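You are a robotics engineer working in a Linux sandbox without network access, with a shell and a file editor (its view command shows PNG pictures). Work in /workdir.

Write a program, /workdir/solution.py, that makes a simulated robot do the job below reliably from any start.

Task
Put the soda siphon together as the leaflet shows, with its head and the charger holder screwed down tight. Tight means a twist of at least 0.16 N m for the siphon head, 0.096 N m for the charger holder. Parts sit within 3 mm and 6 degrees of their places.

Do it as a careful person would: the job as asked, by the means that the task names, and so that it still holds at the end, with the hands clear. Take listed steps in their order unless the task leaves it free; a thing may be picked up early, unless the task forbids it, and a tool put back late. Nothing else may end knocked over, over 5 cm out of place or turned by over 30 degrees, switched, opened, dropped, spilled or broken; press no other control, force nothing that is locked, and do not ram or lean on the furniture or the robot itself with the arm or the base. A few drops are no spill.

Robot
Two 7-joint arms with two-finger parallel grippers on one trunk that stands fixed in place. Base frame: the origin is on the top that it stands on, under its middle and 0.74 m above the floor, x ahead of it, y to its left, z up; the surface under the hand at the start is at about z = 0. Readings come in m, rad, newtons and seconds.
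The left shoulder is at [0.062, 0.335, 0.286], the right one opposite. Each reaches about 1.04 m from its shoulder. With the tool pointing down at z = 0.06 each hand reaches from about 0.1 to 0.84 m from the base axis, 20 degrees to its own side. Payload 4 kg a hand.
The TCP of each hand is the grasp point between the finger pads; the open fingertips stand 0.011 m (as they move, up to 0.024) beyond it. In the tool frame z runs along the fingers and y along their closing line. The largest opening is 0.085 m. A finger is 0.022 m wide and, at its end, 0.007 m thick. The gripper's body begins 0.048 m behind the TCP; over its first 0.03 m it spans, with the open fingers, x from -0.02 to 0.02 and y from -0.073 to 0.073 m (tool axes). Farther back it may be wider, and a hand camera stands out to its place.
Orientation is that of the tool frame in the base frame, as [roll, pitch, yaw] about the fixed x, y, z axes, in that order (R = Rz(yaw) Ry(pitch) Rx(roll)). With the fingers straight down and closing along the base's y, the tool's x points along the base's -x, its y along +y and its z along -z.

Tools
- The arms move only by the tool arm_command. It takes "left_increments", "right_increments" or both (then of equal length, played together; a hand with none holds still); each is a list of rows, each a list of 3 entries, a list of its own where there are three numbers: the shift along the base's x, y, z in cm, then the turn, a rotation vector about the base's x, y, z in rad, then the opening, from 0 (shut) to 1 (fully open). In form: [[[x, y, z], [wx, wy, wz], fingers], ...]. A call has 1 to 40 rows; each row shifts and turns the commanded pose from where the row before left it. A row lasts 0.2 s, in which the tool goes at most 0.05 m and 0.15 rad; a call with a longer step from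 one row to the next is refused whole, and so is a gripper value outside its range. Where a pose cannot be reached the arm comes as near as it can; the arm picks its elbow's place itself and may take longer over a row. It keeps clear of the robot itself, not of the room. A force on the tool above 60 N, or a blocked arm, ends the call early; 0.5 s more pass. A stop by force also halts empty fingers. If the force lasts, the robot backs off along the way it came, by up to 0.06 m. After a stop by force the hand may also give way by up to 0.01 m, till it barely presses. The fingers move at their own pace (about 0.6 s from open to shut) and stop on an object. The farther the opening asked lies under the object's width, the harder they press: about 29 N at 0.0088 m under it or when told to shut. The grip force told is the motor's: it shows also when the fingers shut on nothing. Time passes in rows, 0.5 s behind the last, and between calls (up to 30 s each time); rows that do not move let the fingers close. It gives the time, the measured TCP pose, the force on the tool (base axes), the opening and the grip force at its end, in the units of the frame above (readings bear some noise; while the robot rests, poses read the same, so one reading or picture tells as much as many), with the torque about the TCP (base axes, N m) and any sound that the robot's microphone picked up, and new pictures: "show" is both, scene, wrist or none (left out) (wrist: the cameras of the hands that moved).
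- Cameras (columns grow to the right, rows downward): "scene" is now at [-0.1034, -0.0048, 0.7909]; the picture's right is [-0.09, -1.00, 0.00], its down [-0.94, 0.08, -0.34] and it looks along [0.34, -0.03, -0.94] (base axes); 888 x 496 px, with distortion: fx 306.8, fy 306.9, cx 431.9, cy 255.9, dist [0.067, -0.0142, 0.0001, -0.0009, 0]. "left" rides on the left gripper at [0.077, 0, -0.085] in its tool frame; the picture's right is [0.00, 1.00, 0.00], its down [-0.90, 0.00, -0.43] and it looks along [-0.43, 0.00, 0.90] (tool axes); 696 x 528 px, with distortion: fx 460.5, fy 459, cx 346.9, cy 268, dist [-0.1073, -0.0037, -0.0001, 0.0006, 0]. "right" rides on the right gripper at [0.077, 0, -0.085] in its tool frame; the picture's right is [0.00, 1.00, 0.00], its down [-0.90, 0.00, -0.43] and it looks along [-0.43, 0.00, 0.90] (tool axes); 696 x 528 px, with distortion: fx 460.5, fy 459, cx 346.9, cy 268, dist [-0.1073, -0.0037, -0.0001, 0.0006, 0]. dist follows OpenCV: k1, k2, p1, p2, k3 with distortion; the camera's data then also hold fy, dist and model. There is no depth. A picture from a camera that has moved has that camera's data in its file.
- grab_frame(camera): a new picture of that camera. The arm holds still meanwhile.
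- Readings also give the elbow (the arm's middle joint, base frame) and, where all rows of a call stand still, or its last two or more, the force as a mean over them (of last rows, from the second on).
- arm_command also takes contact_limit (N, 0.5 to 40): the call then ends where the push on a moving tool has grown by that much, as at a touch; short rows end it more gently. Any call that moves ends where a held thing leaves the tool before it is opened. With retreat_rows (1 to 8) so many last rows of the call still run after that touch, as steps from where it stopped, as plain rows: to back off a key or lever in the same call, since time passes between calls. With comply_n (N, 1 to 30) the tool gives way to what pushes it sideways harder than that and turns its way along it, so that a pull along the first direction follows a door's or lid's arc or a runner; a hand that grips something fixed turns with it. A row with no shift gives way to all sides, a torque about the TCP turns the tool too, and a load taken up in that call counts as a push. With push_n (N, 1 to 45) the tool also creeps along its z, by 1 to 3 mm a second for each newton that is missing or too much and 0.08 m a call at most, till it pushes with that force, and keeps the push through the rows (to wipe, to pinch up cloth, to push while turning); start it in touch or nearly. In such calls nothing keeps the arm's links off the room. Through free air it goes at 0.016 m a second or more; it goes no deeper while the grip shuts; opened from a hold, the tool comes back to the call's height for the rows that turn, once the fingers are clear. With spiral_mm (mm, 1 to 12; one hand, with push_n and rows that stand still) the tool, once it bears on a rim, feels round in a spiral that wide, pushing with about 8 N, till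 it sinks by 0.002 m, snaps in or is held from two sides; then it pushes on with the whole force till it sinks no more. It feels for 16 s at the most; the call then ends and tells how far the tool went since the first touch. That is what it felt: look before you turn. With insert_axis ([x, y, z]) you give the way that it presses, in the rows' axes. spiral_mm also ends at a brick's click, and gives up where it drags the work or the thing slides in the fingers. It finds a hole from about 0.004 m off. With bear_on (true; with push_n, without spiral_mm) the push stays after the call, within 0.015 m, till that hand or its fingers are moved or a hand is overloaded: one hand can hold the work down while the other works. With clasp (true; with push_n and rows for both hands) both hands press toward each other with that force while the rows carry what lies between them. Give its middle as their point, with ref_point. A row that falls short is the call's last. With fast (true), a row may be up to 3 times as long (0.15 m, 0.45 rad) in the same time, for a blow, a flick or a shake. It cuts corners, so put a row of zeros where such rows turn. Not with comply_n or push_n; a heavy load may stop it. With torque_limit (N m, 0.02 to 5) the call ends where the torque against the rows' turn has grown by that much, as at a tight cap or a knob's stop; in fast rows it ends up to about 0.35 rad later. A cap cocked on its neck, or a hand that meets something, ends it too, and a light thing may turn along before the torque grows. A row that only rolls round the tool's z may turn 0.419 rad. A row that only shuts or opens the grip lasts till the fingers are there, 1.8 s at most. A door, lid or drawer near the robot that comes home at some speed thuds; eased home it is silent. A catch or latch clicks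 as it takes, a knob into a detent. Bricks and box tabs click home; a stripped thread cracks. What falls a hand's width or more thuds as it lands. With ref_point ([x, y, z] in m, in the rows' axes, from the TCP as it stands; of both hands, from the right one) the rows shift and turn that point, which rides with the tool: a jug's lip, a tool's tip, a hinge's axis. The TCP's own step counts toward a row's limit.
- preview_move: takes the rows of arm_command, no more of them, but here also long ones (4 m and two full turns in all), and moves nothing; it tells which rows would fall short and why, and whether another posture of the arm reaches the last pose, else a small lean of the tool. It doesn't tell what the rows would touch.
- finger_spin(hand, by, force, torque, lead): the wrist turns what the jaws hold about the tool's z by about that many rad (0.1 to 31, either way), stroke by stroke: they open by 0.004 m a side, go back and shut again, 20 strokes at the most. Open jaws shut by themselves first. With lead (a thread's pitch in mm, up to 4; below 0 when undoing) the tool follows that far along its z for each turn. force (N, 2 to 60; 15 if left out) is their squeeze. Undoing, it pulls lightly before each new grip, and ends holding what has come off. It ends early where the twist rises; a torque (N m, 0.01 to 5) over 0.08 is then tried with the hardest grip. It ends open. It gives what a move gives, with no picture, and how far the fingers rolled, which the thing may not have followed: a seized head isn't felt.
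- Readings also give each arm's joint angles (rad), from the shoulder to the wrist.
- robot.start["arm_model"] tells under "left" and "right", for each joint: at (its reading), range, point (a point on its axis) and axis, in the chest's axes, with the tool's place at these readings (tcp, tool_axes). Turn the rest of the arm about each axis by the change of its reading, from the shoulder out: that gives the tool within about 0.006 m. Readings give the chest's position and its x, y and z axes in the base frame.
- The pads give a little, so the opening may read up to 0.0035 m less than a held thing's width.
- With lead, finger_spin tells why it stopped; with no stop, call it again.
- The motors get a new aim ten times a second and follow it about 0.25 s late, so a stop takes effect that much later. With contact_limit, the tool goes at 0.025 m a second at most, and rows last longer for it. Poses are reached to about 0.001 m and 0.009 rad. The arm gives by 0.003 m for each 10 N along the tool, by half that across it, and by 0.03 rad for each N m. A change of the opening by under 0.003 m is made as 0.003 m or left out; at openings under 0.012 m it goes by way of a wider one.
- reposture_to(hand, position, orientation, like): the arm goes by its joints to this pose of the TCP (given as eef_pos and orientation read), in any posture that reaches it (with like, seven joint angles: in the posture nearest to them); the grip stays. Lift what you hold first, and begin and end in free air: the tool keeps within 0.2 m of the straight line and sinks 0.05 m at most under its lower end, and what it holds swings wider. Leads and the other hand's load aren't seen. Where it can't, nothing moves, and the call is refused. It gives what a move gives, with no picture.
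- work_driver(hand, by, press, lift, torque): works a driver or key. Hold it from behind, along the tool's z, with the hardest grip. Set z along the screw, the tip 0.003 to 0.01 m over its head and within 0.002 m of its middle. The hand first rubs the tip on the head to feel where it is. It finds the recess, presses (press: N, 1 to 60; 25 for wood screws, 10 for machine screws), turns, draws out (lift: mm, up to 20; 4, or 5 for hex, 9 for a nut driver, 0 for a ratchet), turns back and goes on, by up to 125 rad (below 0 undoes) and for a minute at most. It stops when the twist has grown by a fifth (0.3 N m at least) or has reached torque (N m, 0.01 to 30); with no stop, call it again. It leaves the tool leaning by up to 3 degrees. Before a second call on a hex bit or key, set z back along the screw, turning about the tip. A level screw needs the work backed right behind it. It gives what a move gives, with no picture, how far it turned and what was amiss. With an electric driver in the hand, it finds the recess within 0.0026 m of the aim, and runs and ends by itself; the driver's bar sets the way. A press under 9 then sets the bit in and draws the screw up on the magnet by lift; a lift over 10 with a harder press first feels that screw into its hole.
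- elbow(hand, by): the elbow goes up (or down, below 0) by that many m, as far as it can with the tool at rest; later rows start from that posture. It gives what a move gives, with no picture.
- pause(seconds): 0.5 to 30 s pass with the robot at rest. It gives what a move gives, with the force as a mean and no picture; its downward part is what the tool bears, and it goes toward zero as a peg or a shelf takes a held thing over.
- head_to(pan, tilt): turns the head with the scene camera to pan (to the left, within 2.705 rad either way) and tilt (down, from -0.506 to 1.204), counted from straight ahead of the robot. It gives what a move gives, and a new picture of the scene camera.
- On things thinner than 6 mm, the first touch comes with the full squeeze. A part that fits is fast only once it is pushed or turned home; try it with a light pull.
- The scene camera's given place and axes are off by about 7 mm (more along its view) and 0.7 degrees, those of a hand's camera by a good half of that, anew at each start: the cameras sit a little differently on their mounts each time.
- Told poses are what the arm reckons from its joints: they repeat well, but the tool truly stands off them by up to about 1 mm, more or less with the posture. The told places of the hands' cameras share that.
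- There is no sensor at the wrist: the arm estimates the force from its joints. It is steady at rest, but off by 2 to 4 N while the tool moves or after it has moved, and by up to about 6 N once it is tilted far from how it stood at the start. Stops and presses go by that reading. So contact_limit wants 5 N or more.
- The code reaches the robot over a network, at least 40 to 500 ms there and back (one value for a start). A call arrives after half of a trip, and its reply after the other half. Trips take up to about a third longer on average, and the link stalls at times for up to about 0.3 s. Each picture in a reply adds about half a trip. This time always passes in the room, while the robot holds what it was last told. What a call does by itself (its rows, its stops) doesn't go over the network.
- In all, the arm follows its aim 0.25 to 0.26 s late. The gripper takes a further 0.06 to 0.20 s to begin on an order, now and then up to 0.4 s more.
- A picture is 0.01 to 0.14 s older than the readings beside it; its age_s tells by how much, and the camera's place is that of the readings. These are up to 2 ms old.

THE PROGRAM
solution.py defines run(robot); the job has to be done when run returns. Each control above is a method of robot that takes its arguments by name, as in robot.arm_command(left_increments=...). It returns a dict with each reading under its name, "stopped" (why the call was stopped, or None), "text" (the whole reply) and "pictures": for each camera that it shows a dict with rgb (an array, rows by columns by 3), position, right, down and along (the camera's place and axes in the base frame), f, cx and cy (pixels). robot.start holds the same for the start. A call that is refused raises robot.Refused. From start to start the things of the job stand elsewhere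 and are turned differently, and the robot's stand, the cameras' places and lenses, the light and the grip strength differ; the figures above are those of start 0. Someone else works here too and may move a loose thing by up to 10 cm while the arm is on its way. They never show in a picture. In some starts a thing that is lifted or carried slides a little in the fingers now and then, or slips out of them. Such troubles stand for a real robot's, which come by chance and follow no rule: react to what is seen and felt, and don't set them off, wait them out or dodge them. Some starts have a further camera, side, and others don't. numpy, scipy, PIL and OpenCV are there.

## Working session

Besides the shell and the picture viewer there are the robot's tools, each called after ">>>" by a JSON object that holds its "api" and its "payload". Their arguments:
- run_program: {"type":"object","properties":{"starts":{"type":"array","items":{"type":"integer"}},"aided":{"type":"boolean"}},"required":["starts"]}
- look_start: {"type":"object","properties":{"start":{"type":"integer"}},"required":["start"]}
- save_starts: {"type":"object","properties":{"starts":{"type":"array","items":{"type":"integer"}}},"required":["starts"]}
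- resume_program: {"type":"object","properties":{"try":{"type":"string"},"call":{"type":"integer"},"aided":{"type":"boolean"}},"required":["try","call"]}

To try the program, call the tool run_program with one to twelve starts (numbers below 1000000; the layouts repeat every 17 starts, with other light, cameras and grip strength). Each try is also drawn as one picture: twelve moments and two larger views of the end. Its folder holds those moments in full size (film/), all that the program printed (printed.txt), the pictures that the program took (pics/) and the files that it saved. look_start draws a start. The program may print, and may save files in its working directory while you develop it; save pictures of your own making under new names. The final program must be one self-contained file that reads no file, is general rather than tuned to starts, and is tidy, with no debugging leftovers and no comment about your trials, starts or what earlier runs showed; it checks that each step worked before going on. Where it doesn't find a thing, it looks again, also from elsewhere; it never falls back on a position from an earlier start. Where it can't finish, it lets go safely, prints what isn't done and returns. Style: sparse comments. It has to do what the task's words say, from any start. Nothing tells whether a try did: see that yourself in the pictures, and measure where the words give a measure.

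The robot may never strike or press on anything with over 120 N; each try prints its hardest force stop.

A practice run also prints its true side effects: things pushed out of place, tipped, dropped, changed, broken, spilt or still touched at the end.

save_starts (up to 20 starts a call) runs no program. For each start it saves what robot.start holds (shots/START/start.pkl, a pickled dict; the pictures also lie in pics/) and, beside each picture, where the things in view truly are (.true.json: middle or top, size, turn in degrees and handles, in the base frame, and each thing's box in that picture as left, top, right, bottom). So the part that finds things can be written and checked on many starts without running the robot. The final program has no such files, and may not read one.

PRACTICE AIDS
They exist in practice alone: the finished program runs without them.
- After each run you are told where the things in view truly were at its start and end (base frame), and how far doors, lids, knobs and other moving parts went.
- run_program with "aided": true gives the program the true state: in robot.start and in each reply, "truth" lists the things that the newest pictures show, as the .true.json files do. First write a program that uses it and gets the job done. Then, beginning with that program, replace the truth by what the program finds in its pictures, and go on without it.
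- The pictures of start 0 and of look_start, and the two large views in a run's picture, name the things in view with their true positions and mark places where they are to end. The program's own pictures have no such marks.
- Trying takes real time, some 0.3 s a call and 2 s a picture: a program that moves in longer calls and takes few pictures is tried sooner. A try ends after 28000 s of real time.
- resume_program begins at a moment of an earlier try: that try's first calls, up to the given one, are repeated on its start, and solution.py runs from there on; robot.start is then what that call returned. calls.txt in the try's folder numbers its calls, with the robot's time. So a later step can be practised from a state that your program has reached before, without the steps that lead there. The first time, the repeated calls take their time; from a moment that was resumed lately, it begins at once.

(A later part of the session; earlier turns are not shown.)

```bash
cd /workdir; cat src/90_job.py; cat dev/dbg.py dev/x2.py dev/xl.py dev/ov.py dev/ed.py
```

```text
# ---------------------------------------------------------------- the job

# What each part goes onto, and heights of its lower end over the bottle's foot: where it first meets something,
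# where it enters its fit, where it comes to rest, and where it is screwed down to; then the twist that it needs.
Place = namedtuple('Place', 'onto top rim rest tight twist', defaults=(None, None))
PLACES = {
    COLLAR: Place(BOTTLE, 0.162, 0.162, 0.13),
    SLEEVE: Place(BOTTLE, 0.162, 0.162, 0.12),
    TUBE: Place(SLEEVE, 0.17, 0.17, 0.016),
    SEAL: Place(TUBE, 0.18, 0.18, 0.17),
    HEAD: Place(BOTTLE, 0.18, 0.162, 0.155, 0.146, 0.16),
    CHARGER: Place(HEAD, 0.224, 0.224, 0.198),
    HOLDER: Place(HEAD, 0.263, 0.224, 0.214, 0.205, 0.096),
}
PITCH = 3.0
WORK_SPOT = np.array([0.31, 0.0])


class Job(Worker):
    def __init__(self, robot):
        super().__init__(robot)
        self.unsure, self.done = set(), set()

    def awkwardness(self, spots):
        """How badly a place suits two hands working on the bottle."""
        return 12 * np.maximum(np.linalg.norm((spots[..., :2] - WORK_SPOT) * [1, 0.7], axis=-1) - 0.03, 0)

    def ready_bottle(self):
        """Sees to it that the bottle stands squarely where both hands can work on it."""
        bench = self.bench
        self.find(BOTTLE)
        if BOTTLE in bench.loose:
            pose = bench.loose[BOTTLE]
            if self.awkwardness(pose.p) < 1.1 and pose.axis[2] > 0.999 and abs(bench.off_board(pose.p)) > BOTTLE.radius - 0.004:
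                return
            self.pick(BOTTLE)
        self.put_down(self.hand_with(BOTTLE), self.awkwardness)

    def hand_with(self, kind):
        return next((hand for hand, held in self.held.items() if held.kind is kind), None)

    def bring(self, kind, hand):
        """Carries a part over the bottle. Returns the plan, or None if it can't be fitted as it is held."""
        bench, body, place, (_, grasp, held) = self.bench, self.body, PLACES[kind], self.held[hand]
        bottle, room, plans = bench.loose[BOTTLE], bench.room(), []
        for spin in np.arange(16) * np.pi / 8:
            way = [bottle @ Pose(z * UP, turn(spin * UP)) @ held.inv() for z in (place.top + 0.035, place.rim, place.rest)]
            way.append(way[-1].along(-0.05))
            if clearance(room, way, hand_balls(grasp.width + 0.006)).min() > -0.001 and way[0].axis[2] < 0.05:
                plans.append(Plan(self.penalty(hand, way[0]), hand, way))
        plan = body.choose(plans, room)
        if plan:
            if (body.aim[hand] @ held).p[2] < 0.08:
                self.move(hand, body.aim[hand].along(-0.04).shifted(0.06 * UP), step=0.02)
            self.go(plan)
        return plan

    def watch(self, hand, point, way=()):
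        """Brings the other hand's camera to see a point from the side. Returns the hands that have it in view."""
        bench, body, watcher = self.bench, self.body, OTHER[hand]
        room = bench.room() + body.taken(hand, body.joints(hand), way)
        own = unit(((body.pose(hand) @ MOUNT).p - point) * [1, 1, 0])
        side = NORTH if watcher == 'left' else -NORTH

        def dislike(back):
            return 2 * (back @ own) ** 2 + 3 * max(back @ own, 0) ** 2 + 1.5 * max(0.6 - back @ side, 0)
        for _ in range(3):
            plans = self.viewpoints(point, 0.24, (1.2, 1.0, 0.8), [watcher], room, bench.clutter(BOTTLE) + body.screen(hand), dislike)
            plan = body.choose(plans, room, alone=False)
            if plan is None:
                break
            with suppress(Blocked):
                self.go(plan, alone=False)
                self.open_wide(watcher)
                return [hand, watcher]
        body.travel(watcher, body.parked(watcher), bench.room())
        return [hand]

    def measure(self, kind, hands):
        """Measures the held part and what it is to go onto. Returns the part's pose and the middle of the opening for it."""
        bench, hand, onto = self.bench, hands[0], PLACES[kind].onto
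        shots = [self.shot(camera) for camera in hands]
        self.check_hold(hand, shots[0])
        tool, screens = shots[0].tool, [shot.screen for shot in shots]
        part = tool @ self.held[hand].pose
        for shot in shots:
            shot.screen += kind.shape.at(part)
        if not bench.locate(shots):
            self.forget(BOTTLE, shots[-1])
        mouth = (bench.loose[onto] if onto is BOTTLE else bench.inspect(onto, shots, play=0.0006, tilt=0.005).pose).map(onto.height * UP)
        if len(shots) > 1:
            for shot, screen in zip(shots, screens):
                shot.screen = screen
            grip = kind.band.mean() * UP
            found = fit(kind.shape, part, grip, shots, near(part, grip, 0.001, 0.03), bench.things(), (8, 5, 3, 2, 1.2, 1.2), 1e-5)
            if found.support > 0.3:
                part = found.pose
                self.hold(hand, self.held[hand]._replace(pose=tool.inv() @ part))
        return part, mouth

    def line_up(self, kind, hands, height, aside=np.zeros(3)):
        """Sets the held part squarely over its place, at a height. Returns how far off it was."""
        part, mouth = self.measure(kind, hands)
        bottle = self.bench.loose[BOTTLE]
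        goal = Pose(mouth + aside + (height - bottle.unmap(mouth)[2]) * bottle.axis, bottle.R).spun_like(part)
        self.move(hands[0], goal @ part.inv() @ self.body.aim[hands[0]], step=0.008)
        return np.linalg.norm(bottle.R.T[:2] @ (goal.p - part.p))

    def lower(self, kind, hands, height):
        """Lowers the lined-up part into its place. Returns whether it got there."""
        body, hand, place, bottle = self.body, hands[0], PLACES[kind], self.bench.loose[BOTTLE]
        for goal in sorted({max(place.rim - 0.006, place.rest), place.rest}, reverse=True):
            end = body.aim[hand].shifted((goal - height - 0.001 * (goal == place.rest)) * bottle.axis)
            if height - goal < 0.015 or not body.line(hand, end.shifted(0.006 * bottle.axis), step=0.004, contact_limit=6):
                body.line(hand, end, step=0.0015, contact_limit=6)
            part, _ = self.measure(kind, hands)
            height = self.bench.loose[BOTTLE].unmap(part.p)[2]
            if height > goal + 0.003 or angle_between(part.axis, bottle.axis) > 0.08:
                return False
        return True

    def draw_out(self, hand, height):
        """Lifts the held part straight up till its lower end is at a height over the bottle's foot."""
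        body = self.body
        rise = height + BOARD_TOP - (body.pose(hand) @ self.held[hand].pose).p[2]
        if rise > 0:
            body.line(hand, body.aim[hand].shifted(rise * UP), step=0.008)

    def seat(self, kind, hand):
        place = PLACES[kind]
        plan = self.bring(kind, hand)
        if plan is None:
            return self.put_down(hand)
        try:
            self.line_up(kind, [hand], place.top + 0.02)
            hands = self.watch(hand, self.bench.loose[BOTTLE].map(place.rim * UP), plan.way)
            if place.top > place.rim:
                self.line_up(kind, hands, place.top + 0.005)
            for attempt in range(6):
                aside = 0.0008 * heading(1.6 * attempt) * (attempt > 1)
                for gap in (0.01, 0.006, 0.004, 0.003, 0.0025):
                    if self.line_up(kind, hands, place.rim + gap, aside) < 0.0005 and gap < 0.005:
                        break
                if self.lower(kind, hands, place.rim + gap):
                    break
                self.draw_out(hand, place.rim + 0.012)
            else:
                self.failed.append((hand, plan.way[0]))
                raise Setback(f'the {kind.name} does not go in')
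        except Setback:
            if self.gripping(hand):
                self.draw_out(hand, place.top + 0.03)
            raise
        self.bench.mounted[kind] = self.bench.loose[BOTTLE].inv() @ self.let_go(hand)
        self.unsure.add(kind)
        self.verify(kind, hands)

    def verify(self, kind, hands):
        """Checks that a part sits in its place; one that doesn't counts as loose again."""
        bench, place = self.bench, PLACES[kind]
        shots = [self.shot(hand) for hand in hands]
        if not bench.locate(shots):
            self.forget(BOTTLE, shots[-1])
        found = bench.inspect(kind, shots, rises=np.arange(-0.002, 0.004, 0.002), tilt=0.05)
        pose = bench.loose[BOTTLE].inv() @ found.pose
        self.unsure.discard(kind)
        if found.support > 0.35 and np.linalg.norm(pose.p - place.rest * UP) < 0.003 and pose.axis[2] > np.cos(0.08):
            bench.mounted[kind] = Pose([*pose.p[:2], place.rest], np.eye(3)).spun_like(pose)
            return
        del bench.mounted[kind]
        if found.support > 0.35:
            bench.loose[kind] = found.pose
        raise Setback(f'the {kind.name} is not in its place')

    def plan_screwing(self, kind):
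        """Plans for one hand to steady the bottle and for the other to take the part from above."""
        bench, body, pairs = self.bench, self.body, []
        holds = body_grasps((80, 85, 90, -85), (0.07, 0.09, 0.1, 0.108))
        gaps = clearance(SWEEP, [grasp.tool for grasp in holds], hand_balls(0.06)).min(axis=1)
        holds = self.grasp_plans(BOTTLE, [grasp for grasp, gap in zip(holds, gaps) if gap > 0.01], HANDS)
        tops = [Grasp(kind, side, 0, 0, 0.02) for side in np.arange(12) * np.pi / 6]
        for hand in HANDS:
            turning = body.choose(self.grasp_plans(kind, tops, [hand]), bench.room())
            if turning:
                on = turning.way[-1]
                rolls = [on.turned(turn(a * UP), on.p) for a in np.arange(1, 6) * np.pi / 3]
                taken = body.taken(hand, turning.posture, [*turning.way, *rolls])
                plans = [plan for plan in holds if plan.hand != hand and clearance(taken, plan.way[1:], hand_balls(SPAN)).min() > 0.015]
                steadying = body.choose(plans, bench.room() + taken)
                if steadying:
                    pairs.append((steadying, turning))
        if not pairs:
            raise Setback(f'no way to hold the bottle and turn the {kind.name}')
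        return min(pairs, key=lambda pair: pair[0].cost + pair[1].cost)

    def height_on_thread(self, kind, hand):
        """Looks at the part between the open fingers, notes how it sits now, and returns its height."""
        bench, place = self.bench, PLACES[kind]
        now = bench.mounted[kind].p[2]
        spins = np.arange(24) * np.pi / 12 if kind is HEAD else (0,)
        found = bench.inspect(kind, [self.shot(hand)], np.arange(place.tight, now + 0.002, 0.002) - now, spins, tilt=0.01)
        if found.support < 0.3:
            raise Setback(f'the {kind.name} is not between the fingers')
        bench.mounted[kind] = bench.loose[BOTTLE].inv() @ found.pose
        return bench.mounted[kind].p[2]

    def twist(self, plan):
        """Turns on with the hardest grip till the fingers slip. Returns the twist that they felt."""
        body, hand = self.body, plan.hand

        def roll(angle):
            self.move(hand, body.aim[hand].turned(turn(angle * body.aim[hand].axis), body.aim[hand].p))
            return -np.dot(body.reading[hand + '_moment'], body.aim[hand].axis)
        roll(-1.0)
        idle = [roll(0.1) for _ in range(3)]
        self.squeeze(plan)
        felt = [roll(0.1) for _ in range(7)]
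        body.grip(hand, plan.grasp.opening)
        print('   twist', np.round(idle, 2), np.round(felt, 2))
        return np.mean(felt[2:]) - np.mean(idle)

    def screw(self, kind):
        bench, body, place = self.bench, self.body, PLACES[kind]
        steadying, turning = self.plan_screwing(kind)
        hand = turning.hand
        self.reach(BOTTLE, steadying)
        try:
            self.squeeze(steadying)
            self.reach(kind, turning, alone=False)
            height = bench.mounted[kind].p[2]
            for _ in range(6):
                reply = body.call('finger_spin', hand=hand, by=2 * np.pi, force=25, torque=1.6 * place.twist, lead=PITCH)
                body.aim[hand], body.asked[hand] = body.pose(hand), body.opening(hand)
                before, height = height, self.height_on_thread(kind, hand)
                print('   spin', reply['stopped'], reply['fingers rolled'], reply['strokes'], 'height', round(height * 1000, 1), 'tcp', body.pose(hand).p)
                if reply['stopped'] or before - height < 0.0015:
                    break
            twist = self.twist(turning)
            print('   twist', twist, self.height_on_thread(kind, hand))
        finally:
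            if np.linalg.norm(body.pose(hand).p - turning.way[-1].p) < 0.04:
                self.back_out(turning)
            self.back_out(steadying)

    def recover(self):
        for hand in list(self.held):
            if not self.gripping(hand):
                self.let_go(hand)

    def fit_part(self, kind):
        bench = self.bench
        self.ready_bottle()
        if kind not in bench.mounted:
            self.find(kind)
            self.seat(kind, self.hand_with(kind) or self.pick(kind))
        if kind in bench.mounted:
            if PLACES[kind].twist:
                self.screw(kind)
            self.done.add(kind)

import pickle,time,sys
np.set_printoptions(precision=3,suppress=True,linewidth=170)
_N=[0]; _fit=fit; _LOG=[]
def _overlay(shot,shapes,middle,half,size=360,others=Shape()):
    c=shot.project(middle); z=size/(2*half); M=np.array([[z,0,size/2-z*c[0]],[0,z,size/2-z*c[1]]])
    im=cv2.warpAffine((255*(np.clip(shot.rgb,0,255)/255)**0.8).astype(np.uint8),M,(size,size),flags=cv2.INTER_CUBIC)
    for sh,col in zip(shapes,[(255,0,255),(0,255,255),(255,255,0)]*5):
        uv=shot.outline(sh,middle,others,pixels=max(1.5,7/z))[1]
        for u in uv@M[:,:2].T+M[:,2]: cv2.circle(im,(int(round(u[0]*16)),int(round(u[1]*16))),12,col,-1,cv2.LINE_AA,4)
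    return im
def _save(tag,shot,shapes,middle,r):
    _N[0]+=1; im=_overlay(shot,shapes,middle,r/shot.pixel_size(middle)); cv2.putText(im,f'{_N[0]} {tag}',(4,14),0,0.45,(255,255,0),1,cv2.LINE_AA)
    cv2.imwrite(f'ov_{_N[0]:03d}.jpg',im[...,::-1])
def _wrap(cls,name,after=None,before=None):
    f=getattr(cls,name)
    def g(self,*a,**k):
        if before: before(self,*a,**k)
        r=f(self,*a,**k)
        if after: after(self,r,*a,**k)
        return r
    setattr(cls,name,g)
def _shot(self,r,camera): self._last=r; self.bench and setattr(self.bench,'_last',r)
_wrap(Worker,'shot',_shot)
def _track(self,r,kind,shot,*a):
    p=self.loose[kind]; _save(f'track {kind.name} {r and round(r*1000,1)}',shot,[self.shape(kind).at(p)],p.map(kind.body.middle),kind.body.bound*1.4)
_wrap(Bench,'track',_track)
def _hold(self,r,hand,shot):
    k,g,h=self.held[hand]; p=shot.tool@h
    if VERB[0] or not r: print('   held',k.name,r,h.map([0,0,k.band.mean()])*1000,np.degrees(np.arctan2(h.axis[0],-h.axis[2])).round(1),np.degrees(h.axis[1]).round(1),'w',self.body.opening(hand),self.body.reading[hand+'_finger_force'])
    if not getattr(self,'_meas',0): _save(f'held {k.name} {r}',shot,[k.shape.at(p)],p.map(k.body.middle*0.3),max(0.04,k.body.bound*1.2))
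_wrap(Worker,'check_hold',_hold)
def _reach(self,kind,plan,*a,**k): g=plan.grasp; print('  reach',kind.name,plan.hand,'lean',np.degrees(g.lean).round(),'beyond',g.beyond,'spare',g.spare,'cost',round(plan.cost,1),'t',self.body.reading['clock'])
_wrap(Worker,'reach',None,_reach)
def _locate(self,r,shots): self._shots=shots; self._sup=_SUP[0]
_SUP=[0]
def fit(*a,**k):
    r=_fit(*a,**k); _SUP[0]=r.support; return r
_wrap(Bench,'locate',_locate)
def _m0(self,*a): self._meas=1
def _m1(self,r,kind,hands):
    self._meas=0; B=self.bench; part,mouth=r; b=B.loose[BOTTLE]
    d=b.R.T@(part.p-mouth)*1000
    print(f'    meas {kind.name} n{len(hands)} off {d[0]:.2f} {d[1]:.2f} z {b.unmap(part.p)[2]*1000:.1f} tilt {np.degrees(angle_between(part.axis,b.axis)):.2f} sup {B._sup:.2f} {_SUP[0]:.2f} F',self.body.force(hands[0]),'t',self.body.reading['clock'])
    for s in B._shots: _save(f'meas {kind.name}',s,[kind.shape.at(part),B.shape(BOTTLE).at(b)],mouth+0.005*UP,0.05)
_wrap(Job,'measure',_m1,_m0)
def _insp(self,r,kind,shots,*a,**k):
    if k.get('play'): return
    p=self.loose[BOTTLE].inv()@r.pose; print(f'    inspect {kind.name}',(p.p*1000).round(1),f'tilt {np.degrees(angle_between(p.axis,UP)):.1f} spin {np.degrees(np.arctan2(p.R[1,0],p.R[0,0])):.0f} sup {r.support:.2f}')
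    for s in shots: _save(f'insp {kind.name}',s,[kind.shape.at(r.pose),self.things(kind)],r.pose.map(kind.height*UP*0.8),0.06)
_wrap(Bench,'inspect',_insp)
def _watch(self,r,hand,point,*a):
    if len(r)>1:
        e=(self.body.pose(r[1])@MOUNT).p-point; o=(self.body.pose(hand)@MOUNT).p-point
        print('   watch',r[1],'slant',np.degrees(angle_between(e,UP)).round(),'across',np.degrees(angle_between(e*[1,1,0],o*[1,1,0])).round(),'t',self.body.reading['clock'])
    else: print('   watch NONE')
_wrap(Job,'watch',_watch)
def _line(self,r,hand,goal,*a,**k):
    if VERB[0]:
        p=self.pose(hand); print('      line',hand[0],'err',((p.p-goal.p)*1000).round(2),(rotvec(p.R@goal.R.T)*1000).round(1),r,'F',self.force(hand),'M',self.reading[hand+'_moment'],'w',self.opening(hand),self.reading[hand+'_finger_force'],'t',self.reading['clock'])
VERB=[0]
_wrap(Body,'line',_line)
_CALLS=[0]
def _count(self,*a,**k): _CALLS[0]+=1
_wrap(Body,'call',_count); _wrap(Worker,'picture',_count)
def dump(job,tag):
    pickle.dump(({q.name:(p.p,p.R) for q,p in job.bench.loose.items()},{q.name:(p.p,p.R) for q,p in job.bench.mounted.items()},(job.bench.board.p,job.bench.board.R),{h:(m.p,m.R) for h,m in job.mount.items()},job.gains,{h:(job.body.aim[h].p,job.body.aim[h].R) for h in HANDS},job.body.asked,job.body.robot.start['arm_model'] and {k:v for k,v in job.body.robot.start.items() if k not in('pictures','truth')}),open(f'state_{tag}.pkl','wb')); print('DUMP',tag,job.body.reading['clock'],'calls',_CALLS[0])
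def restore(robot,run,tag):
    import glob
    K={k.name:k for k in KINDS}; l,m,b,mo,g,aim,asked,st=pickle.load(open(glob.glob(f'/workdir/runs/{run}*/state_{tag}.pkl')[0],'rb'))
    now={k:v for k,v in robot.start.items() if k!='arm_model'}; robot.start=st; job=Job(robot); job.body.reading.update(now); job.bench=Bench(Pose(*b),job.body.frame)
    job.bench.loose={K[k]:Pose(*v) for k,v in l.items()}; job.bench.mounted={K[k]:Pose(*v) for k,v in m.items()}
    job.mount={h:Pose(*v) for h,v in mo.items()}; job.gains=g; job.body.aim={h:Pose(*v) for h,v in aim.items()}; job.body.asked=asked
    return job

def run(robot):
    job=Job(robot)
    job.survey()
    print('missing',[k.name for k in job.missing()])
    for k in KINDS[1:]:
        for i in range(6):
            try:
                job.fit_part(k)
            except Setback as e:
                print('SETBACK',e,job.body.reading['clock']); job.recover()
            if k in job.done: break
        else: return print('GAVE UP',k.name)
        dump(job,k.name)
    for h in HANDS: job.park(h)
    print('done'+' '*1500)

def truth(job,names=('siphon head','siphon bottle','rubber seal','soda charger','charger holder'),r=None,cam='scene'):
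    r=r or job.body.robot.grab_frame(camera=cam)
    t=r.get('truth') or []
    print('TRUTH',[(x['name'][7:],x['centre'],x['yaw'],x['tilt'],x['foot_top_z']) for x in t if x['name'] in names])
def brief(r,h):
    print({k.replace(h+'_',''):v for k,v in r.items() if k not in('text','pictures','truth') and (k.startswith(h) and 'joint' not in k and 'elbow' not in k and 'mean' not in k or not k.startswith(('left','right','chest','head')))})
import sys,glob,cv2,numpy as np
d=sorted(glob.glob(f'/workdir/runs/{sys.argv[1]}*'))[0]; a,b=int(sys.argv[2]),int(sys.argv[3]); cols=int(sys.argv[4]) if len(sys.argv)>4 else 5
fs=sorted(glob.glob(d+'/ov_*.jpg')); fs=fs[a:b] if a<0 and b else fs[a:] if a<0 else fs[max(a-1,0):b]
ims=[cv2.imread(f) for f in fs]
while len(ims)%cols: ims.append(ims[0]*0)
cv2.imwrite('/workdir/pics/a.png',np.vstack([np.hstack(ims[i:i+cols]) for i in range(0,len(ims),cols)]))
def sub(path, a, b):
    path='/workdir/src/'+path if not path.startswith('/') else path
    s=open(path).read(); assert s.count(a)==1,(path,a,s.count(a)); open(path,'w').write(s.replace(a,b))
```

```bash
cd /workdir; ls runs | tail -8; grep -v '^ *$' runs/018_start10/printed.txt | cut -c1-150 | sed -n 1,200p
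```

```text
013_start10
014_start10
015_start10
016_start10
017_start10
018_start10
018_start4
018_start7
missing []
  reach collar right lean -25.0 beyond 0.0046 spare 0.02 cost 2.3 t 52.0
    meas collar n1 off 0.06 -0.40 z 196.5 tilt 0.33 sup 0.62 0.62 F [0.5 2.5 0.9] t 94.1
   watch left slant 57.0 across 72.0 t 115.5
    meas collar n2 off 0.46 -0.28 z 182.1 tilt 1.57 sup 0.72 0.73 F [-0.8  1.3 -0.4] t 115.5
    meas collar n2 off 0.34 0.68 z 172.4 tilt 0.23 sup 0.72 0.72 F [-0.4  0.9  0.9] t 117.7
    meas collar n2 off -0.21 -0.32 z 167.7 tilt 0.41 sup 0.73 0.70 F [0.6 1.5 0.1] t 119.8
    meas collar n2 off -0.67 0.78 z 156.7 tilt 2.24 sup 0.75 0.50 F [ 0.6 -0.1  0.9] t 123.8
    meas collar n2 off 0.64 1.40 z 132.5 tilt 3.26 sup 0.69 0.64 F [-1.2  2.3  3.4] t 128.6
    inspect collar [  0.2   0.9 130.8] tilt 0.6 spin 45 sup 0.64
DUMP collar 133.1 calls 77
  reach sleeve left lean 12.0 beyond 0.0023 spare 0.02 cost 1.8 t 133.1
    meas sleeve n1 off 0.50 0.38 z 196.4 tilt 0.53 sup 0.77 0.77 F [-0.6  2.1  0.6] t 163.3
   watch right slant 69.0 across 110.0 t 173.4
    meas sleeve n2 off -0.06 -0.44 z 180.4 tilt 0.41 sup 0.73 0.53 F [-2.6  0.9 -0.7] t 173.4
    meas sleeve n2 off -0.42 0.30 z 171.8 tilt 0.38 sup 0.72 0.53 F [-1.3  1.5 -0.2] t 175.9
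    meas sleeve n2 off -0.18 -0.19 z 168.2 tilt 0.62 sup 0.73 0.56 F [-2.3  1.8 -1.1] t 178.1
    meas sleeve n2 off 0.24 0.30 z 155.9 tilt 0.48 sup 0.72 0.53 F [-0.2  1.4 -0.7] t 182.5
    meas sleeve n2 off -3.66 -0.91 z 119.0 tilt 4.34 sup 0.76 0.46 F [-0.4  0.9  3. ] t 187.9
    inspect sleeve [ -1.6  -0.1 119.7] tilt 1.6 spin 65 sup 0.53
DUMP sleeve 191.9 calls 114
  reach tube left lean 0.0 beyond 0.0 spare 0.02 cost 0.2 t 191.9
    meas tube n1 off 1.20 -1.01 z 204.9 tilt 0.50 sup 0.71 0.68 F [-0.9  1.9 -1.4] t 213.4
   watch right slant 69.0 across 85.0 t 218.6
    meas tube n2 off -0.73 -0.46 z 189.7 tilt 0.17 sup 0.66 0.79 F [-0.6  1.1  0.8] t 218.6
    meas tube n2 off -0.25 -0.22 z 180.9 tilt 0.11 sup 0.65 0.81 F [-0.9  0.5  1.2] t 220.7
    meas tube n2 off 0.84 0.72 z 175.4 tilt 0.44 sup 0.65 0.82 F [-0.4  0.8  0.9] t 222.7
    meas tube n2 off -0.49 0.27 z 174.9 tilt 0.09 sup 0.66 0.81 F [-1.5  3.  -0.1] t 224.7
    meas tube n2 off -0.48 0.24 z 172.5 tilt 0.15 sup 0.67 0.80 F [-0.5  1.5  0.3] t 226.6
    meas tube n2 off -0.15 -0.67 z 164.3 tilt 0.17 sup 0.67 0.80 F [-0.2  1.2 -0.4] t 230.5
    meas tube n2 off -1.88 0.67 z 15.6 tilt 0.44 sup 0.67 0.79 F [-0.9 -0.2  0.1] t 241.4
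    inspect tube [-2.7  0.5 16. ] tilt 0.6 spin -64 sup 0.74
DUMP tube 245.2 calls 156
  reach seal right lean 0.0 beyond 0.0 spare 0.02 cost 1.1 t 245.2
    meas seal n1 off 1.48 -0.60 z 213.4 tilt 0.58 sup 0.63 0.62 F [ 0.3 -0.1 -0.7] t 269.7
   watch left slant 69.0 across 76.0 t 277.2
    meas seal n2 off 0.12 0.86 z 202.0 tilt 3.81 sup 0.63 0.39 F [ 0.2 -0.8  1.3] t 277.2
    meas seal n2 off -0.38 0.20 z 189.0 tilt 2.54 sup 0.62 0.39 F [ 0.2 -0.1  2.7] t 279.6
    meas seal n2 off -0.01 -0.23 z 186.8 tilt 1.62 sup 0.63 0.39 F [-0.8  0.3  1.5] t 281.9
    meas seal n2 off -0.16 -0.41 z 174.5 tilt 2.13 sup 0.63 0.38 F [-1.1  1.   5.4] t 286.3
    meas seal n2 off 2.34 -0.45 z 175.2 tilt 16.11 sup 0.66 0.69 F [0.3 0.3 7.7] t 289.2
    meas seal n2 off -0.07 -0.38 z 189.6 tilt 16.85 sup 0.63 0.72 F [0.4 1.2 1.4] t 291.6
    meas seal n2 off 0.62 -0.01 z 190.0 tilt 0.91 sup 0.61 0.70 F [1.4 0.7 0.4] t 294.1
    meas seal n2 off 4.17 -1.20 z 186.0 tilt 0.48 sup 0.65 0.69 F [ 0.4 -0.4 -0.3] t 296.1
    meas seal n2 off -3.63 1.11 z 184.2 tilt 2.02 sup 0.64 0.67 F [ 0.4 -0.1 -0.2] t 298.1
    meas seal n2 off 2.48 0.17 z 183.0 tilt 0.26 sup 0.64 0.65 F [-1.1  0.5 -1.3] t 300.1
    meas seal n2 off 1.36 0.84 z 179.6 tilt 0.56 sup 0.65 0.66 F [ 0.   0.6 -0.6] t 304.1
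    meas seal n2 off -2.62 1.10 z 192.7 tilt 0.47 sup 0.63 0.67 F [ 1.2  1.6 -0.8] t 306.4
    meas seal n2 off -0.65 0.42 z 190.1 tilt 2.27 sup 0.63 0.70 F [ 0.9  2.9 -0.9] t 308.4
    meas seal n2 off 1.09 -1.87 z 185.7 tilt 2.51 sup 0.64 0.66 F [ 2.3  1.7 -0.4] t 310.4
    meas seal n2 off -1.06 0.40 z 183.7 tilt 0.49 sup 0.64 0.67 F [2.9 0.6 0.1] t 312.4
    meas seal n2 off 1.14 1.44 z 179.6 tilt 1.56 sup 0.66 0.65 F [2.9 0.9 1.1] t 316.5
    meas seal n2 off -2.60 1.26 z 192.2 tilt 3.33 sup 0.63 0.70 F [ 1.1  2.1 -1.2] t 318.8
    meas seal n2 off 4.27 -1.32 z 190.0 tilt 0.43 sup 0.64 0.70 F [ 1.5  2.4 -0.2] t 320.8
    meas seal n2 off -4.41 0.68 z 186.2 tilt 2.53 sup 0.64 0.66 F [ 2.2  2.6 -0.1] t 322.9
    meas seal n2 off 3.23 -2.13 z 184.8 tilt 0.37 sup 0.68 0.66 F [1.4 1.8 1.1] t 324.9
    meas seal n2 off -1.83 -1.05 z 182.4 tilt 0.21 sup 0.65 0.67 F [1.7 1.7 0.4] t 327.0
    meas seal n2 off 1.64 -0.12 z 174.3 tilt 1.17 sup 0.68 0.63 F [0.7 1.3 0.7] t 331.0
    meas seal n2 off 1.19 0.07 z 171.0 tilt 4.94 sup 0.69 0.67 F [ 0.2 -1.   4.2] t 333.7
    meas seal n2 off 0.22 -0.89 z 191.4 tilt 5.36 sup 0.64 0.68 F [-0.4  0.3 -1.5] t 336.1
    meas seal n2 off -0.69 0.96 z 188.9 tilt 2.95 sup 0.66 0.71 F [-1.   0.5 -0.6] t 338.1
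    meas seal n2 off 2.84 -0.64 z 187.0 tilt 2.56 sup 0.68 0.68 F [1.  0.6 0.8] t 340.1
    meas seal n2 off 1.31 0.19 z 183.3 tilt 0.49 sup 0.64 0.69 F [1.1 1.3 0.7] t 342.2
    meas seal n2 off -1.79 0.59 z 183.0 tilt 0.70 sup 0.64 0.67 F [0.9 1.3 0.7] t 344.2
    meas seal n2 off 1.91 -0.33 z 174.5 tilt 3.47 sup 0.73 0.72 F [0.6 0.7 2. ] t 348.2
    meas seal n2 off 1.45 -0.36 z 173.1 tilt 4.26 sup 0.72 0.68 F [1.8 1.  0.2] t 351.0
    meas seal n2 off 3.30 -0.76 z 193.7 tilt 4.64 sup 0.66 0.68 F [ 0.6  1.5 -1.3] t 353.4
    meas seal n2 off -0.87 2.45 z 189.8 tilt 4.24 sup 0.64 0.63 F [-0.2  0.2 -1.6] t 355.6
    meas seal n2 off 0.51 0.46 z 186.3 tilt 1.37 sup 0.67 0.67 F [ 0.8 -0.1 -0.5] t 357.6
    meas seal n2 off -0.45 0.99 z 183.8 tilt 2.06 sup 0.63 0.67 F [ 1.8  1.2 -0.9] t 359.6
    meas seal n2 off 0.78 -0.62 z 174.0 tilt 1.96 sup 0.70 0.71 F [ 0.6  0.9 -0.1] t 363.7
    meas seal n2 off 1.00 -0.19 z 172.5 tilt 2.90 sup 0.69 0.69 F [-0.5  0.5  0.4] t 366.6
    inspect seal [ -1.5   1.1 170.1] tilt 0.1 spin -14 sup 0.72
DUMP seal 370.3 calls 291
  reach head right lean 60.0 beyond 0.0043 spare 0.009 cost 3.5 t 370.3
    meas head n1 off -2.55 -1.12 z 214.0 tilt 0.72 sup 0.64 0.64 F [-2.3  1.3  1.9] t 400.7
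   watch left slant 57.0 across 99.0 t 405.8
    meas head n2 off 1.00 0.74 z 199.6 tilt 0.48 sup 0.65 0.53 F [-0.9  1.   0.9] t 405.8
    meas head n2 off -0.08 0.07 z 184.5 tilt 0.50 sup 0.68 0.54 F [-1.2  1.9  0.1] t 408.0
    meas head n2 off 0.22 0.60 z 172.9 tilt 1.11 sup 0.70 0.61 F [-1.7  2.9 -1.2] t 410.2
    meas head n2 off -0.14 0.36 z 167.7 tilt 0.05 sup 0.70 0.61 F [-1.2  2.3  0.5] t 412.7
    meas head n2 off 0.47 0.44 z 155.9 tilt 0.52 sup 0.71 0.64 F [-1.2  3.   2. ] t 417.3
    meas head n2 off 0.06 0.40 z 154.9 tilt 0.27 sup 0.72 0.64 F [-1.1  3.1  3.6] t 420.0
    inspect head [ -0.    0.3 155. ] tilt 0.1 spin 103 sup 0.68
  reach bottle right lean 80.0 beyond 0.008 spare 0.025 cost 7.7 t 424.4
  reach head left lean 0.0 beyond 0 spare 0.02 cost 0.4 t 440.3
    inspect head [ -1.   -0.4 152.1] tilt 0.6 spin 105 sup 0.69
   spin None 6.283 3 height 152.1 tcp [0.305 0.067 0.239]
    inspect head [ -1.4  -0.5 149.3] tilt 0.7 spin 105 sup 0.70
   spin None 6.283 3 height 149.3 tcp [0.305 0.066 0.235]
    inspect head [ -1.5  -0.8 146. ] tilt 0.6 spin 119 sup 0.71
   spin None 6.283 3 height 146.0 tcp [0.305 0.067 0.232]
    inspect head [ -1.9  -0.6 146. ] tilt 0.6 spin 106 sup 0.71
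   spin the twist at the wrist rose to the torque asked for 0.035 2 height 146.0 tcp [0.305 0.066 0.232]
   twist [-0.35 -0.25 -0.17] [-0.1   0.04  0.1   0.06  0.02  0.04  0.  ]
    inspect head [ -1.9  -0.8 146. ] tilt 0.6 spin 104 sup 0.70
   twist 0.3002372144096203 0.14603160970345794
DUMP head 574.3 calls 371
  reach charger right lean 12.0 beyond 0.0 spare 0.02 cost 1.0 t 574.3
    meas charger n1 off 1.28 -0.49 z 259.1 tilt 1.43 sup 0.58 0.59 F [0.4 0.1 1.6] t 608.5
   watch left slant 57.0 across 134.0 t 621.5
    meas charger n2 off -0.85 -0.46 z 243.9 tilt 1.56 sup 0.62 0.74 F [-0.5 -0.5  1.5] t 621.5
    meas charger n2 off 0.16 0.17 z 233.6 tilt 0.52 sup 0.61 0.75 F [-0.8  0.2  0.5] t 623.7
    meas charger n2 off -0.12 -0.13 z 230.8 tilt 0.27 sup 0.61 0.73 F [-1.   0.8 -0.1] t 625.7
    meas charger n2 off -0.39 0.14 z 217.2 tilt 0.86 sup 0.61 0.68 F [-0.3  0.   0.6] t 630.0
    meas charger n2 off -0.86 -0.32 z 197.2 tilt 1.85 sup 0.60 0.64 F [-0.2  0.   1. ] t 634.4
    inspect charger [ -1.8  -0.3 197.5] tilt 0.2 spin -134 sup 0.80
DUMP charger 638.4 calls 411
  reach holder right lean 45.0 beyond 0.0035 spare 0.02 cost 2.7 t 638.4
    meas holder n1 off 2.62 0.98 z 297.6 tilt 0.98 sup 0.67 0.61 F [-1.1  0.8  0.3] t 666.9
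   watch left slant 57.0 across 111.0 t 671.5
    meas holder n2 off -0.94 -1.21 z 283.7 tilt 0.75 sup 0.58 0.49 F [-1.3 -0.4 -0.3] t 671.5
    meas holder n2 off 1.41 0.95 z 267.2 tilt 1.19 sup 0.58 0.46 F [-1.1  1.   2.4] t 673.7
    meas holder n2 off -0.05 0.04 z 234.6 tilt 0.37 sup 0.56 0.44 F [-0.5  1.9  0.2] t 676.6
    meas holder n2 off -1.31 -0.53 z 229.9 tilt 0.86 sup 0.57 0.41 F [-0.7  0.3  0.4] t 678.7
    meas holder n2 off 0.66 0.07 z 228.5 tilt 0.23 sup 0.58 0.43 F [-0.4  0.8  0.6] t 680.8
    meas holder n2 off 0.82 0.15 z 226.3 tilt 0.44 sup 0.57 0.43 F [-0.3  1.1  0.1] t 682.8
    meas holder n2 off -0.90 -0.18 z 217.6 tilt 0.69 sup 0.57 0.40 F [-0.7  1.7  0.5] t 686.9
    meas holder n2 off -0.58 -0.41 z 217.4 tilt 0.48 sup 0.58 0.41 F [-0.5  0.7  1.2] t 689.8
    meas holder n2 off -0.38 1.82 z 237.4 tilt 0.51 sup 0.56 0.42 F [-0.8  0.5 -0.2] t 692.3
    meas holder n2 off -0.03 -0.07 z 233.9 tilt 0.63 sup 0.56 0.44 F [-0.8  0.1  0.9] t 694.4
    meas holder n2 off -0.44 0.53 z 230.0 tilt 0.22 sup 0.56 0.44 F [-1.   0.3  2.3] t 696.5
    meas holder n2 off 0.44 -0.53 z 227.9 tilt 0.41 sup 0.57 0.45 F [0.1 0.2 1.7] t 698.7
    meas holder n2 off -0.46 0.52 z 226.8 tilt 0.28 sup 0.57 0.43 F [-0.4  0.8  2.8] t 700.8
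    meas holder n2 off -0.75 -0.38 z 217.5 tilt 0.54 sup 0.57 0.40 F [-1.  -0.3  0.6] t 704.8
    meas holder n2 off -0.66 -0.40 z 217.5 tilt 0.46 sup 0.57 0.40 F [-1.1 -0.3  1.6] t 707.7
    meas holder n2 off 3.38 -2.11 z 236.8 tilt 0.60 sup 0.56 0.43 F [-1.4  1.2  1.1] t 710.2
    meas holder n2 off -0.49 0.80 z 234.5 tilt 0.51 sup 0.56 0.45 F [-1.   1.4  2. ] t 712.3
    meas holder n2 off -0.63 1.19 z 230.0 tilt 0.38 sup 0.57 0.45 F [-1.9  1.1  1.8] t 714.4
    meas holder n2 off -0.17 0.60 z 227.9 tilt 0.44 sup 0.57 0.45 F [-0.9  0.9  2.1] t 716.5
    meas holder n2 off -0.65 -0.34 z 217.4 tilt 0.46 sup 0.57 0.42 F [-0.1  0.4  1.2] t 720.7
    meas holder n2 off -0.64 -0.37 z 217.5 tilt 0.52 sup 0.57 0.42 F [-0.3  0.2  2.2] t 723.4
    meas holder n2 off 2.04 0.65 z 237.4 tilt 0.95 sup 0.56 0.41 F [-0.6  1.   3.4] t 725.9
    meas holder n2 off -0.03 -0.55 z 234.0 tilt 0.72 sup 0.55 0.46 F [-0.7 -0.1  1.9] t 727.9
    meas holder n2 off -0.48 -0.09 z 230.4 tilt 0.57 sup 0.56 0.46 F [-0.9  0.3  1.8] t 730.0
    meas holder n2 off -0.87 -0.42 z 217.4 tilt 0.45 sup 0.58 0.45 F [-1.5  2.6  1.7] t 734.2
    meas holder n2 off -0.73 -0.44 z 217.4 tilt 0.49 sup 0.57 0.44 F [-1.9  2.8  2.8] t 736.9
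    meas holder n2 off 0.25 -1.24 z 237.6 tilt 0.36 sup 0.56 0.42 F [-0.5  2.2  1.5] t 739.4
    meas holder n2 off 0.13 -1.08 z 233.2 tilt 0.61 sup 0.56 0.44 F [0.5 3.  1.9] t 741.5
    meas holder n2 off 0.32 -0.45 z 230.3 tilt 0.34 sup 0.57 0.46 F [-0.3  1.8  0.5] t 743.8
    meas holder n2 off -0.92 -0.41 z 217.3 tilt 0.62 sup 0.56 0.45 F [-0.2  0.2  0.7] t 748.1
    meas holder n2 off -0.81 -0.37 z 217.4 tilt 0.51 sup 0.57 0.45 F [-0.4  0.3  2.5] t 750.8
    meas holder n2 off 2.11 -0.58 z 236.9 tilt 0.32 sup 0.56 0.44 F [-0.2  2.3  1.4] t 753.3
    meas holder n2 off -0.23 0.38 z 234.4 tilt 0.77 sup 0.56 0.44 F [0.2 2.7 2.1] t 755.4
    meas holder n2 off 0.64 0.30 z 229.8 tilt 0.31 sup 0.56 0.42 F [-0.7  1.7  2.4] t 757.5
    meas holder n2 off 0.75 0.03 z 224.8 tilt 0.38 sup 0.58 0.45 F [-0.8  0.2  1.2] t 761.5
SETBACK the holder does not go in 766.2
    meas holder n1 off 2.19 0.65 z 297.8 tilt 0.69 sup 0.76 0.74 F [-0.9  0.8  0.9] t 771.7
   watch left slant 69.0 across 96.0 t 776.6
    meas holder n2 off 0.11 -0.81 z 283.7 tilt 0.51 sup 0.65 0.66 F [0.3 1.4 1. ] t 776.6
    meas holder n2 off 0.40 0.20 z 267.7 tilt 0.40 sup 0.63 0.59 F [-0.8  1.6  3.4] t 778.8
    meas holder n2 off 0.47 0.06 z 233.3 tilt 0.43 sup 0.60 0.57 F [-0.7  0.1  3.4] t 781.6
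    meas holder n2 off 0.07 -0.17 z 230.9 tilt 0.41 sup 0.59 0.58 F [-0.7  1.1  3.6] t 783.7
    meas holder n2 off 0.11 -0.89 z 217.1 tilt 0.64 sup 0.59 0.57 F [0.3 0.1 1.4] t 787.9
    meas holder n2 off 0.13 -0.26 z 217.2 tilt 0.65 sup 0.60 0.57 F [-0.2  0.6  2.7] t 790.6
    meas holder n2 off 0.44 0.12 z 236.6 tilt 0.81 sup 0.60 0.60 F [-0.9  1.6  4.1] t 793.1
    meas holder n2 off -0.28 0.12 z 234.1 tilt 0.20 sup 0.58 0.57 F [-0.7  0.4  4.3] t 795.2
    meas holder n2 off -0.13 0.06 z 229.9 tilt 0.66 sup 0.60 0.57 F [-0.1  0.7  3.4] t 797.3
    meas holder n2 off -0.23 -0.58 z 218.4 tilt 0.66 sup 0.60 0.58 F [0.2 1.  2.8] t 801.5
    meas holder n2 off 0.26 -0.53 z 217.2 tilt 0.71 sup 0.60 0.53 F [-0.3  0.1  2.8] t 804.4
    meas holder n2 off 1.97 0.56 z 236.5 tilt 0.91 sup 0.61 0.58 F [-1.3  0.7  1.5] t 806.9
    meas holder n2 off -0.13 0.13 z 234.8 tilt 0.53 sup 0.60 0.54 F [-0.9  0.5  1.5] t 809.0
    meas holder n2 off -0.50 0.76 z 229.5 tilt 0.56 sup 0.60 0.54 F [-1.1  0.3  2.7] t 811.1
    meas holder n2 off -0.04 -0.26 z 218.0 tilt 0.97 sup 0.62 0.53 F [0.9 0.3 2.8] t 815.4
    meas holder n2 off 0.23 -0.49 z 217.1 tilt 0.68 sup 0.62 0.54 F [ 0.6 -0.3  3.2] t 818.2
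    meas holder n2 off 1.21 -0.12 z 237.0 tilt 1.22 sup 0.61 0.60 F [-0.5 -0.2  0.5] t 820.6
    meas holder n2 off -0.76 -0.73 z 234.4 tilt 0.92 sup 0.61 0.64 F [-0.6  0.8  2. ] t 822.7
    meas holder n2 off -0.50 -0.37 z 229.5 tilt 0.36 sup 0.60 0.58 F [-2.   1.   2.3] t 824.8
    meas holder n2 off -0.00 -1.33 z 217.1 tilt 0.46 sup 0.61 0.60 F [-1.4  2.8  1.7] t 829.0
    meas holder n2 off -0.03 -1.41 z 217.1 tilt 0.50 sup 0.62 0.60 F [-1.6  2.3  3.1] t 831.7
    meas holder n2 off 0.84 -1.05 z 236.7 tilt 0.68 sup 0.60 0.59 F [-1.   0.1  3.5] t 834.2
    meas holder n2 off 0.84 -0.25 z 234.5 tilt 0.84 sup 0.60 0.61 F [-0.5  0.5  3.1] t 836.2
    meas holder n2 off 0.20 -1.83 z 229.7 tilt 0.57 sup 0.60 0.60 F [-0.2  0.8  3.8] t 838.2
    meas holder n2 off 1.12 -0.22 z 228.6 tilt 0.31 sup 0.60 0.58 F [-0.4  0.2  5.2] t 840.3
    meas holder n2 off 0.02 -1.04 z 226.8 tilt 0.33 sup 0.62 0.61 F [-0.9  0.6  4.4] t 842.7
    meas holder n2 off -0.16 -0.92 z 218.1 tilt 0.57 sup 0.62 0.63 F [-1.4  1.7  3.5] t 846.6
    meas holder n2 off -0.02 -1.44 z 217.1 tilt 0.51 sup 0.62 0.61 F [-0.6  1.4  3.4] t 849.5
    meas holder n2 off 1.03 0.17 z 237.3 tilt 1.29 sup 0.61 0.58 F [-0.3 -0.8  2.8] t 851.9
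    meas holder n2 off 1.06 -0.21 z 233.8 tilt 0.82 sup 0.60 0.62 F [-0.3 -1.1  2.2] t 854.0
    meas holder n2 off 0.34 1.11 z 230.4 tilt 0.56 sup 0.60 0.58 F [-0.3 -0.5  2.9] t 856.1
    meas holder n2 off 1.07 0.54 z 227.8 tilt 0.47 sup 0.61 0.56 F [-1.3 -0.2  3.2] t 858.2
    meas holder n2 off 0.21 -0.55 z 217.2 tilt 0.48 sup 0.61 0.53 F [-1.   0.9  1.8] t 862.4
    meas holder n2 off 0.26 -0.47 z 217.2 tilt 0.66 sup 0.62 0.53 F [-0.8  1.1  3.4] t 865.1
SETBACK the holder does not go in 869.9
    meas holder n1 off 3.25 1.75 z 298.0 tilt 0.92 sup 0.58 0.65 F [ 1.7 -0.4 -1.8] t 885.0
   watch left slant 69.0 across 100.0 t 890.4
    meas holder n2 off -0.96 -0.74 z 283.4 tilt 2.72 sup 0.58 0.44 F [ 1.6  0.2 -0.4] t 890.4
    meas holder n2 off -2.51 2.17 z 267.5 tilt 2.51 sup 0.57 0.43 F [-0.6  1.1 -0.4] t 892.8
    meas holder n2 off 2.29 -1.66 z 233.2 tilt 3.22 sup 0.57 0.64 F [1.7 2.8 0.1] t 895.7
    meas holder n2 off -0.07 0.05 z 230.7 tilt 0.18 sup 0.55 0.62 F [ 2.2  3.2 -0.8] t 897.8
    meas holder n2 off -0.36 0.47 z 217.7 tilt 0.72 sup 0.57 0.62 F [ 2.5  1.6 -0.1] t 902.0
    meas holder n2 off -0.41 0.70 z 216.6 tilt 0.42 sup 0.56 0.61 F [1.9 1.6 0.2] t 904.9
    inspect holder [ -1.7   0.2 216.6] tilt 0.4 spin 23 sup 0.68
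SETBACK the holder is not in its place 908.7
  reach holder right lean 0.0 beyond 0.0 spare 0.02 cost 0.6 t 908.7
    meas holder n1 off 0.03 0.27 z 298.3 tilt 0.74 sup 0.64 0.64 F [ 1.1  0.  -0.8] t 931.6
   watch left slant 69.0 across 52.0 t 936.4
    meas holder n2 off -0.08 -0.92 z 281.4 tilt 0.63 sup 0.63 0.47 F [0.  0.1 1.2] t 936.4
    meas holder n2 off -0.02 -0.36 z 268.4 tilt 0.24 sup 0.63 0.47 F [0.  0.  0.9] t 938.6
    meas holder n2 off 0.07 0.56 z 234.6 tilt 0.31 sup 0.63 0.46 F [1.4 0.2 1.1] t 941.6
```

View /workdir/start0/pics/000_scene.png

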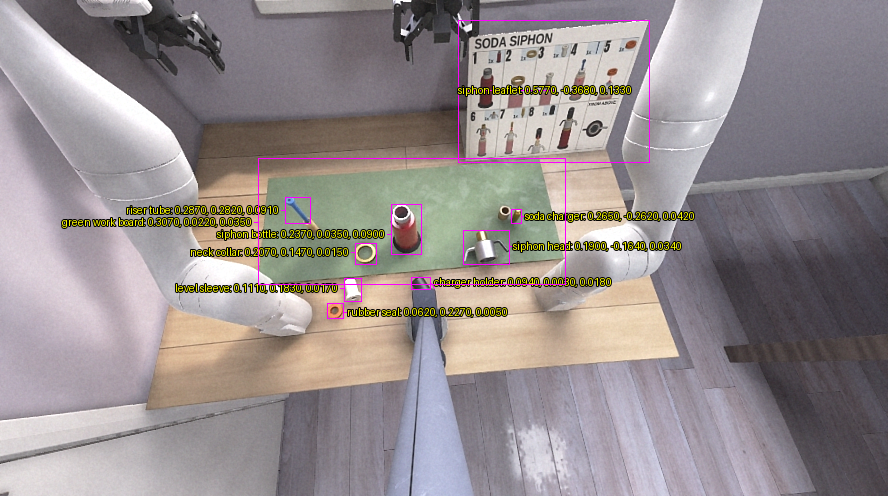

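```bash
cd /workdir; python3 dev/ov.py 018_start10 56 75
```

```text
(no output)
```

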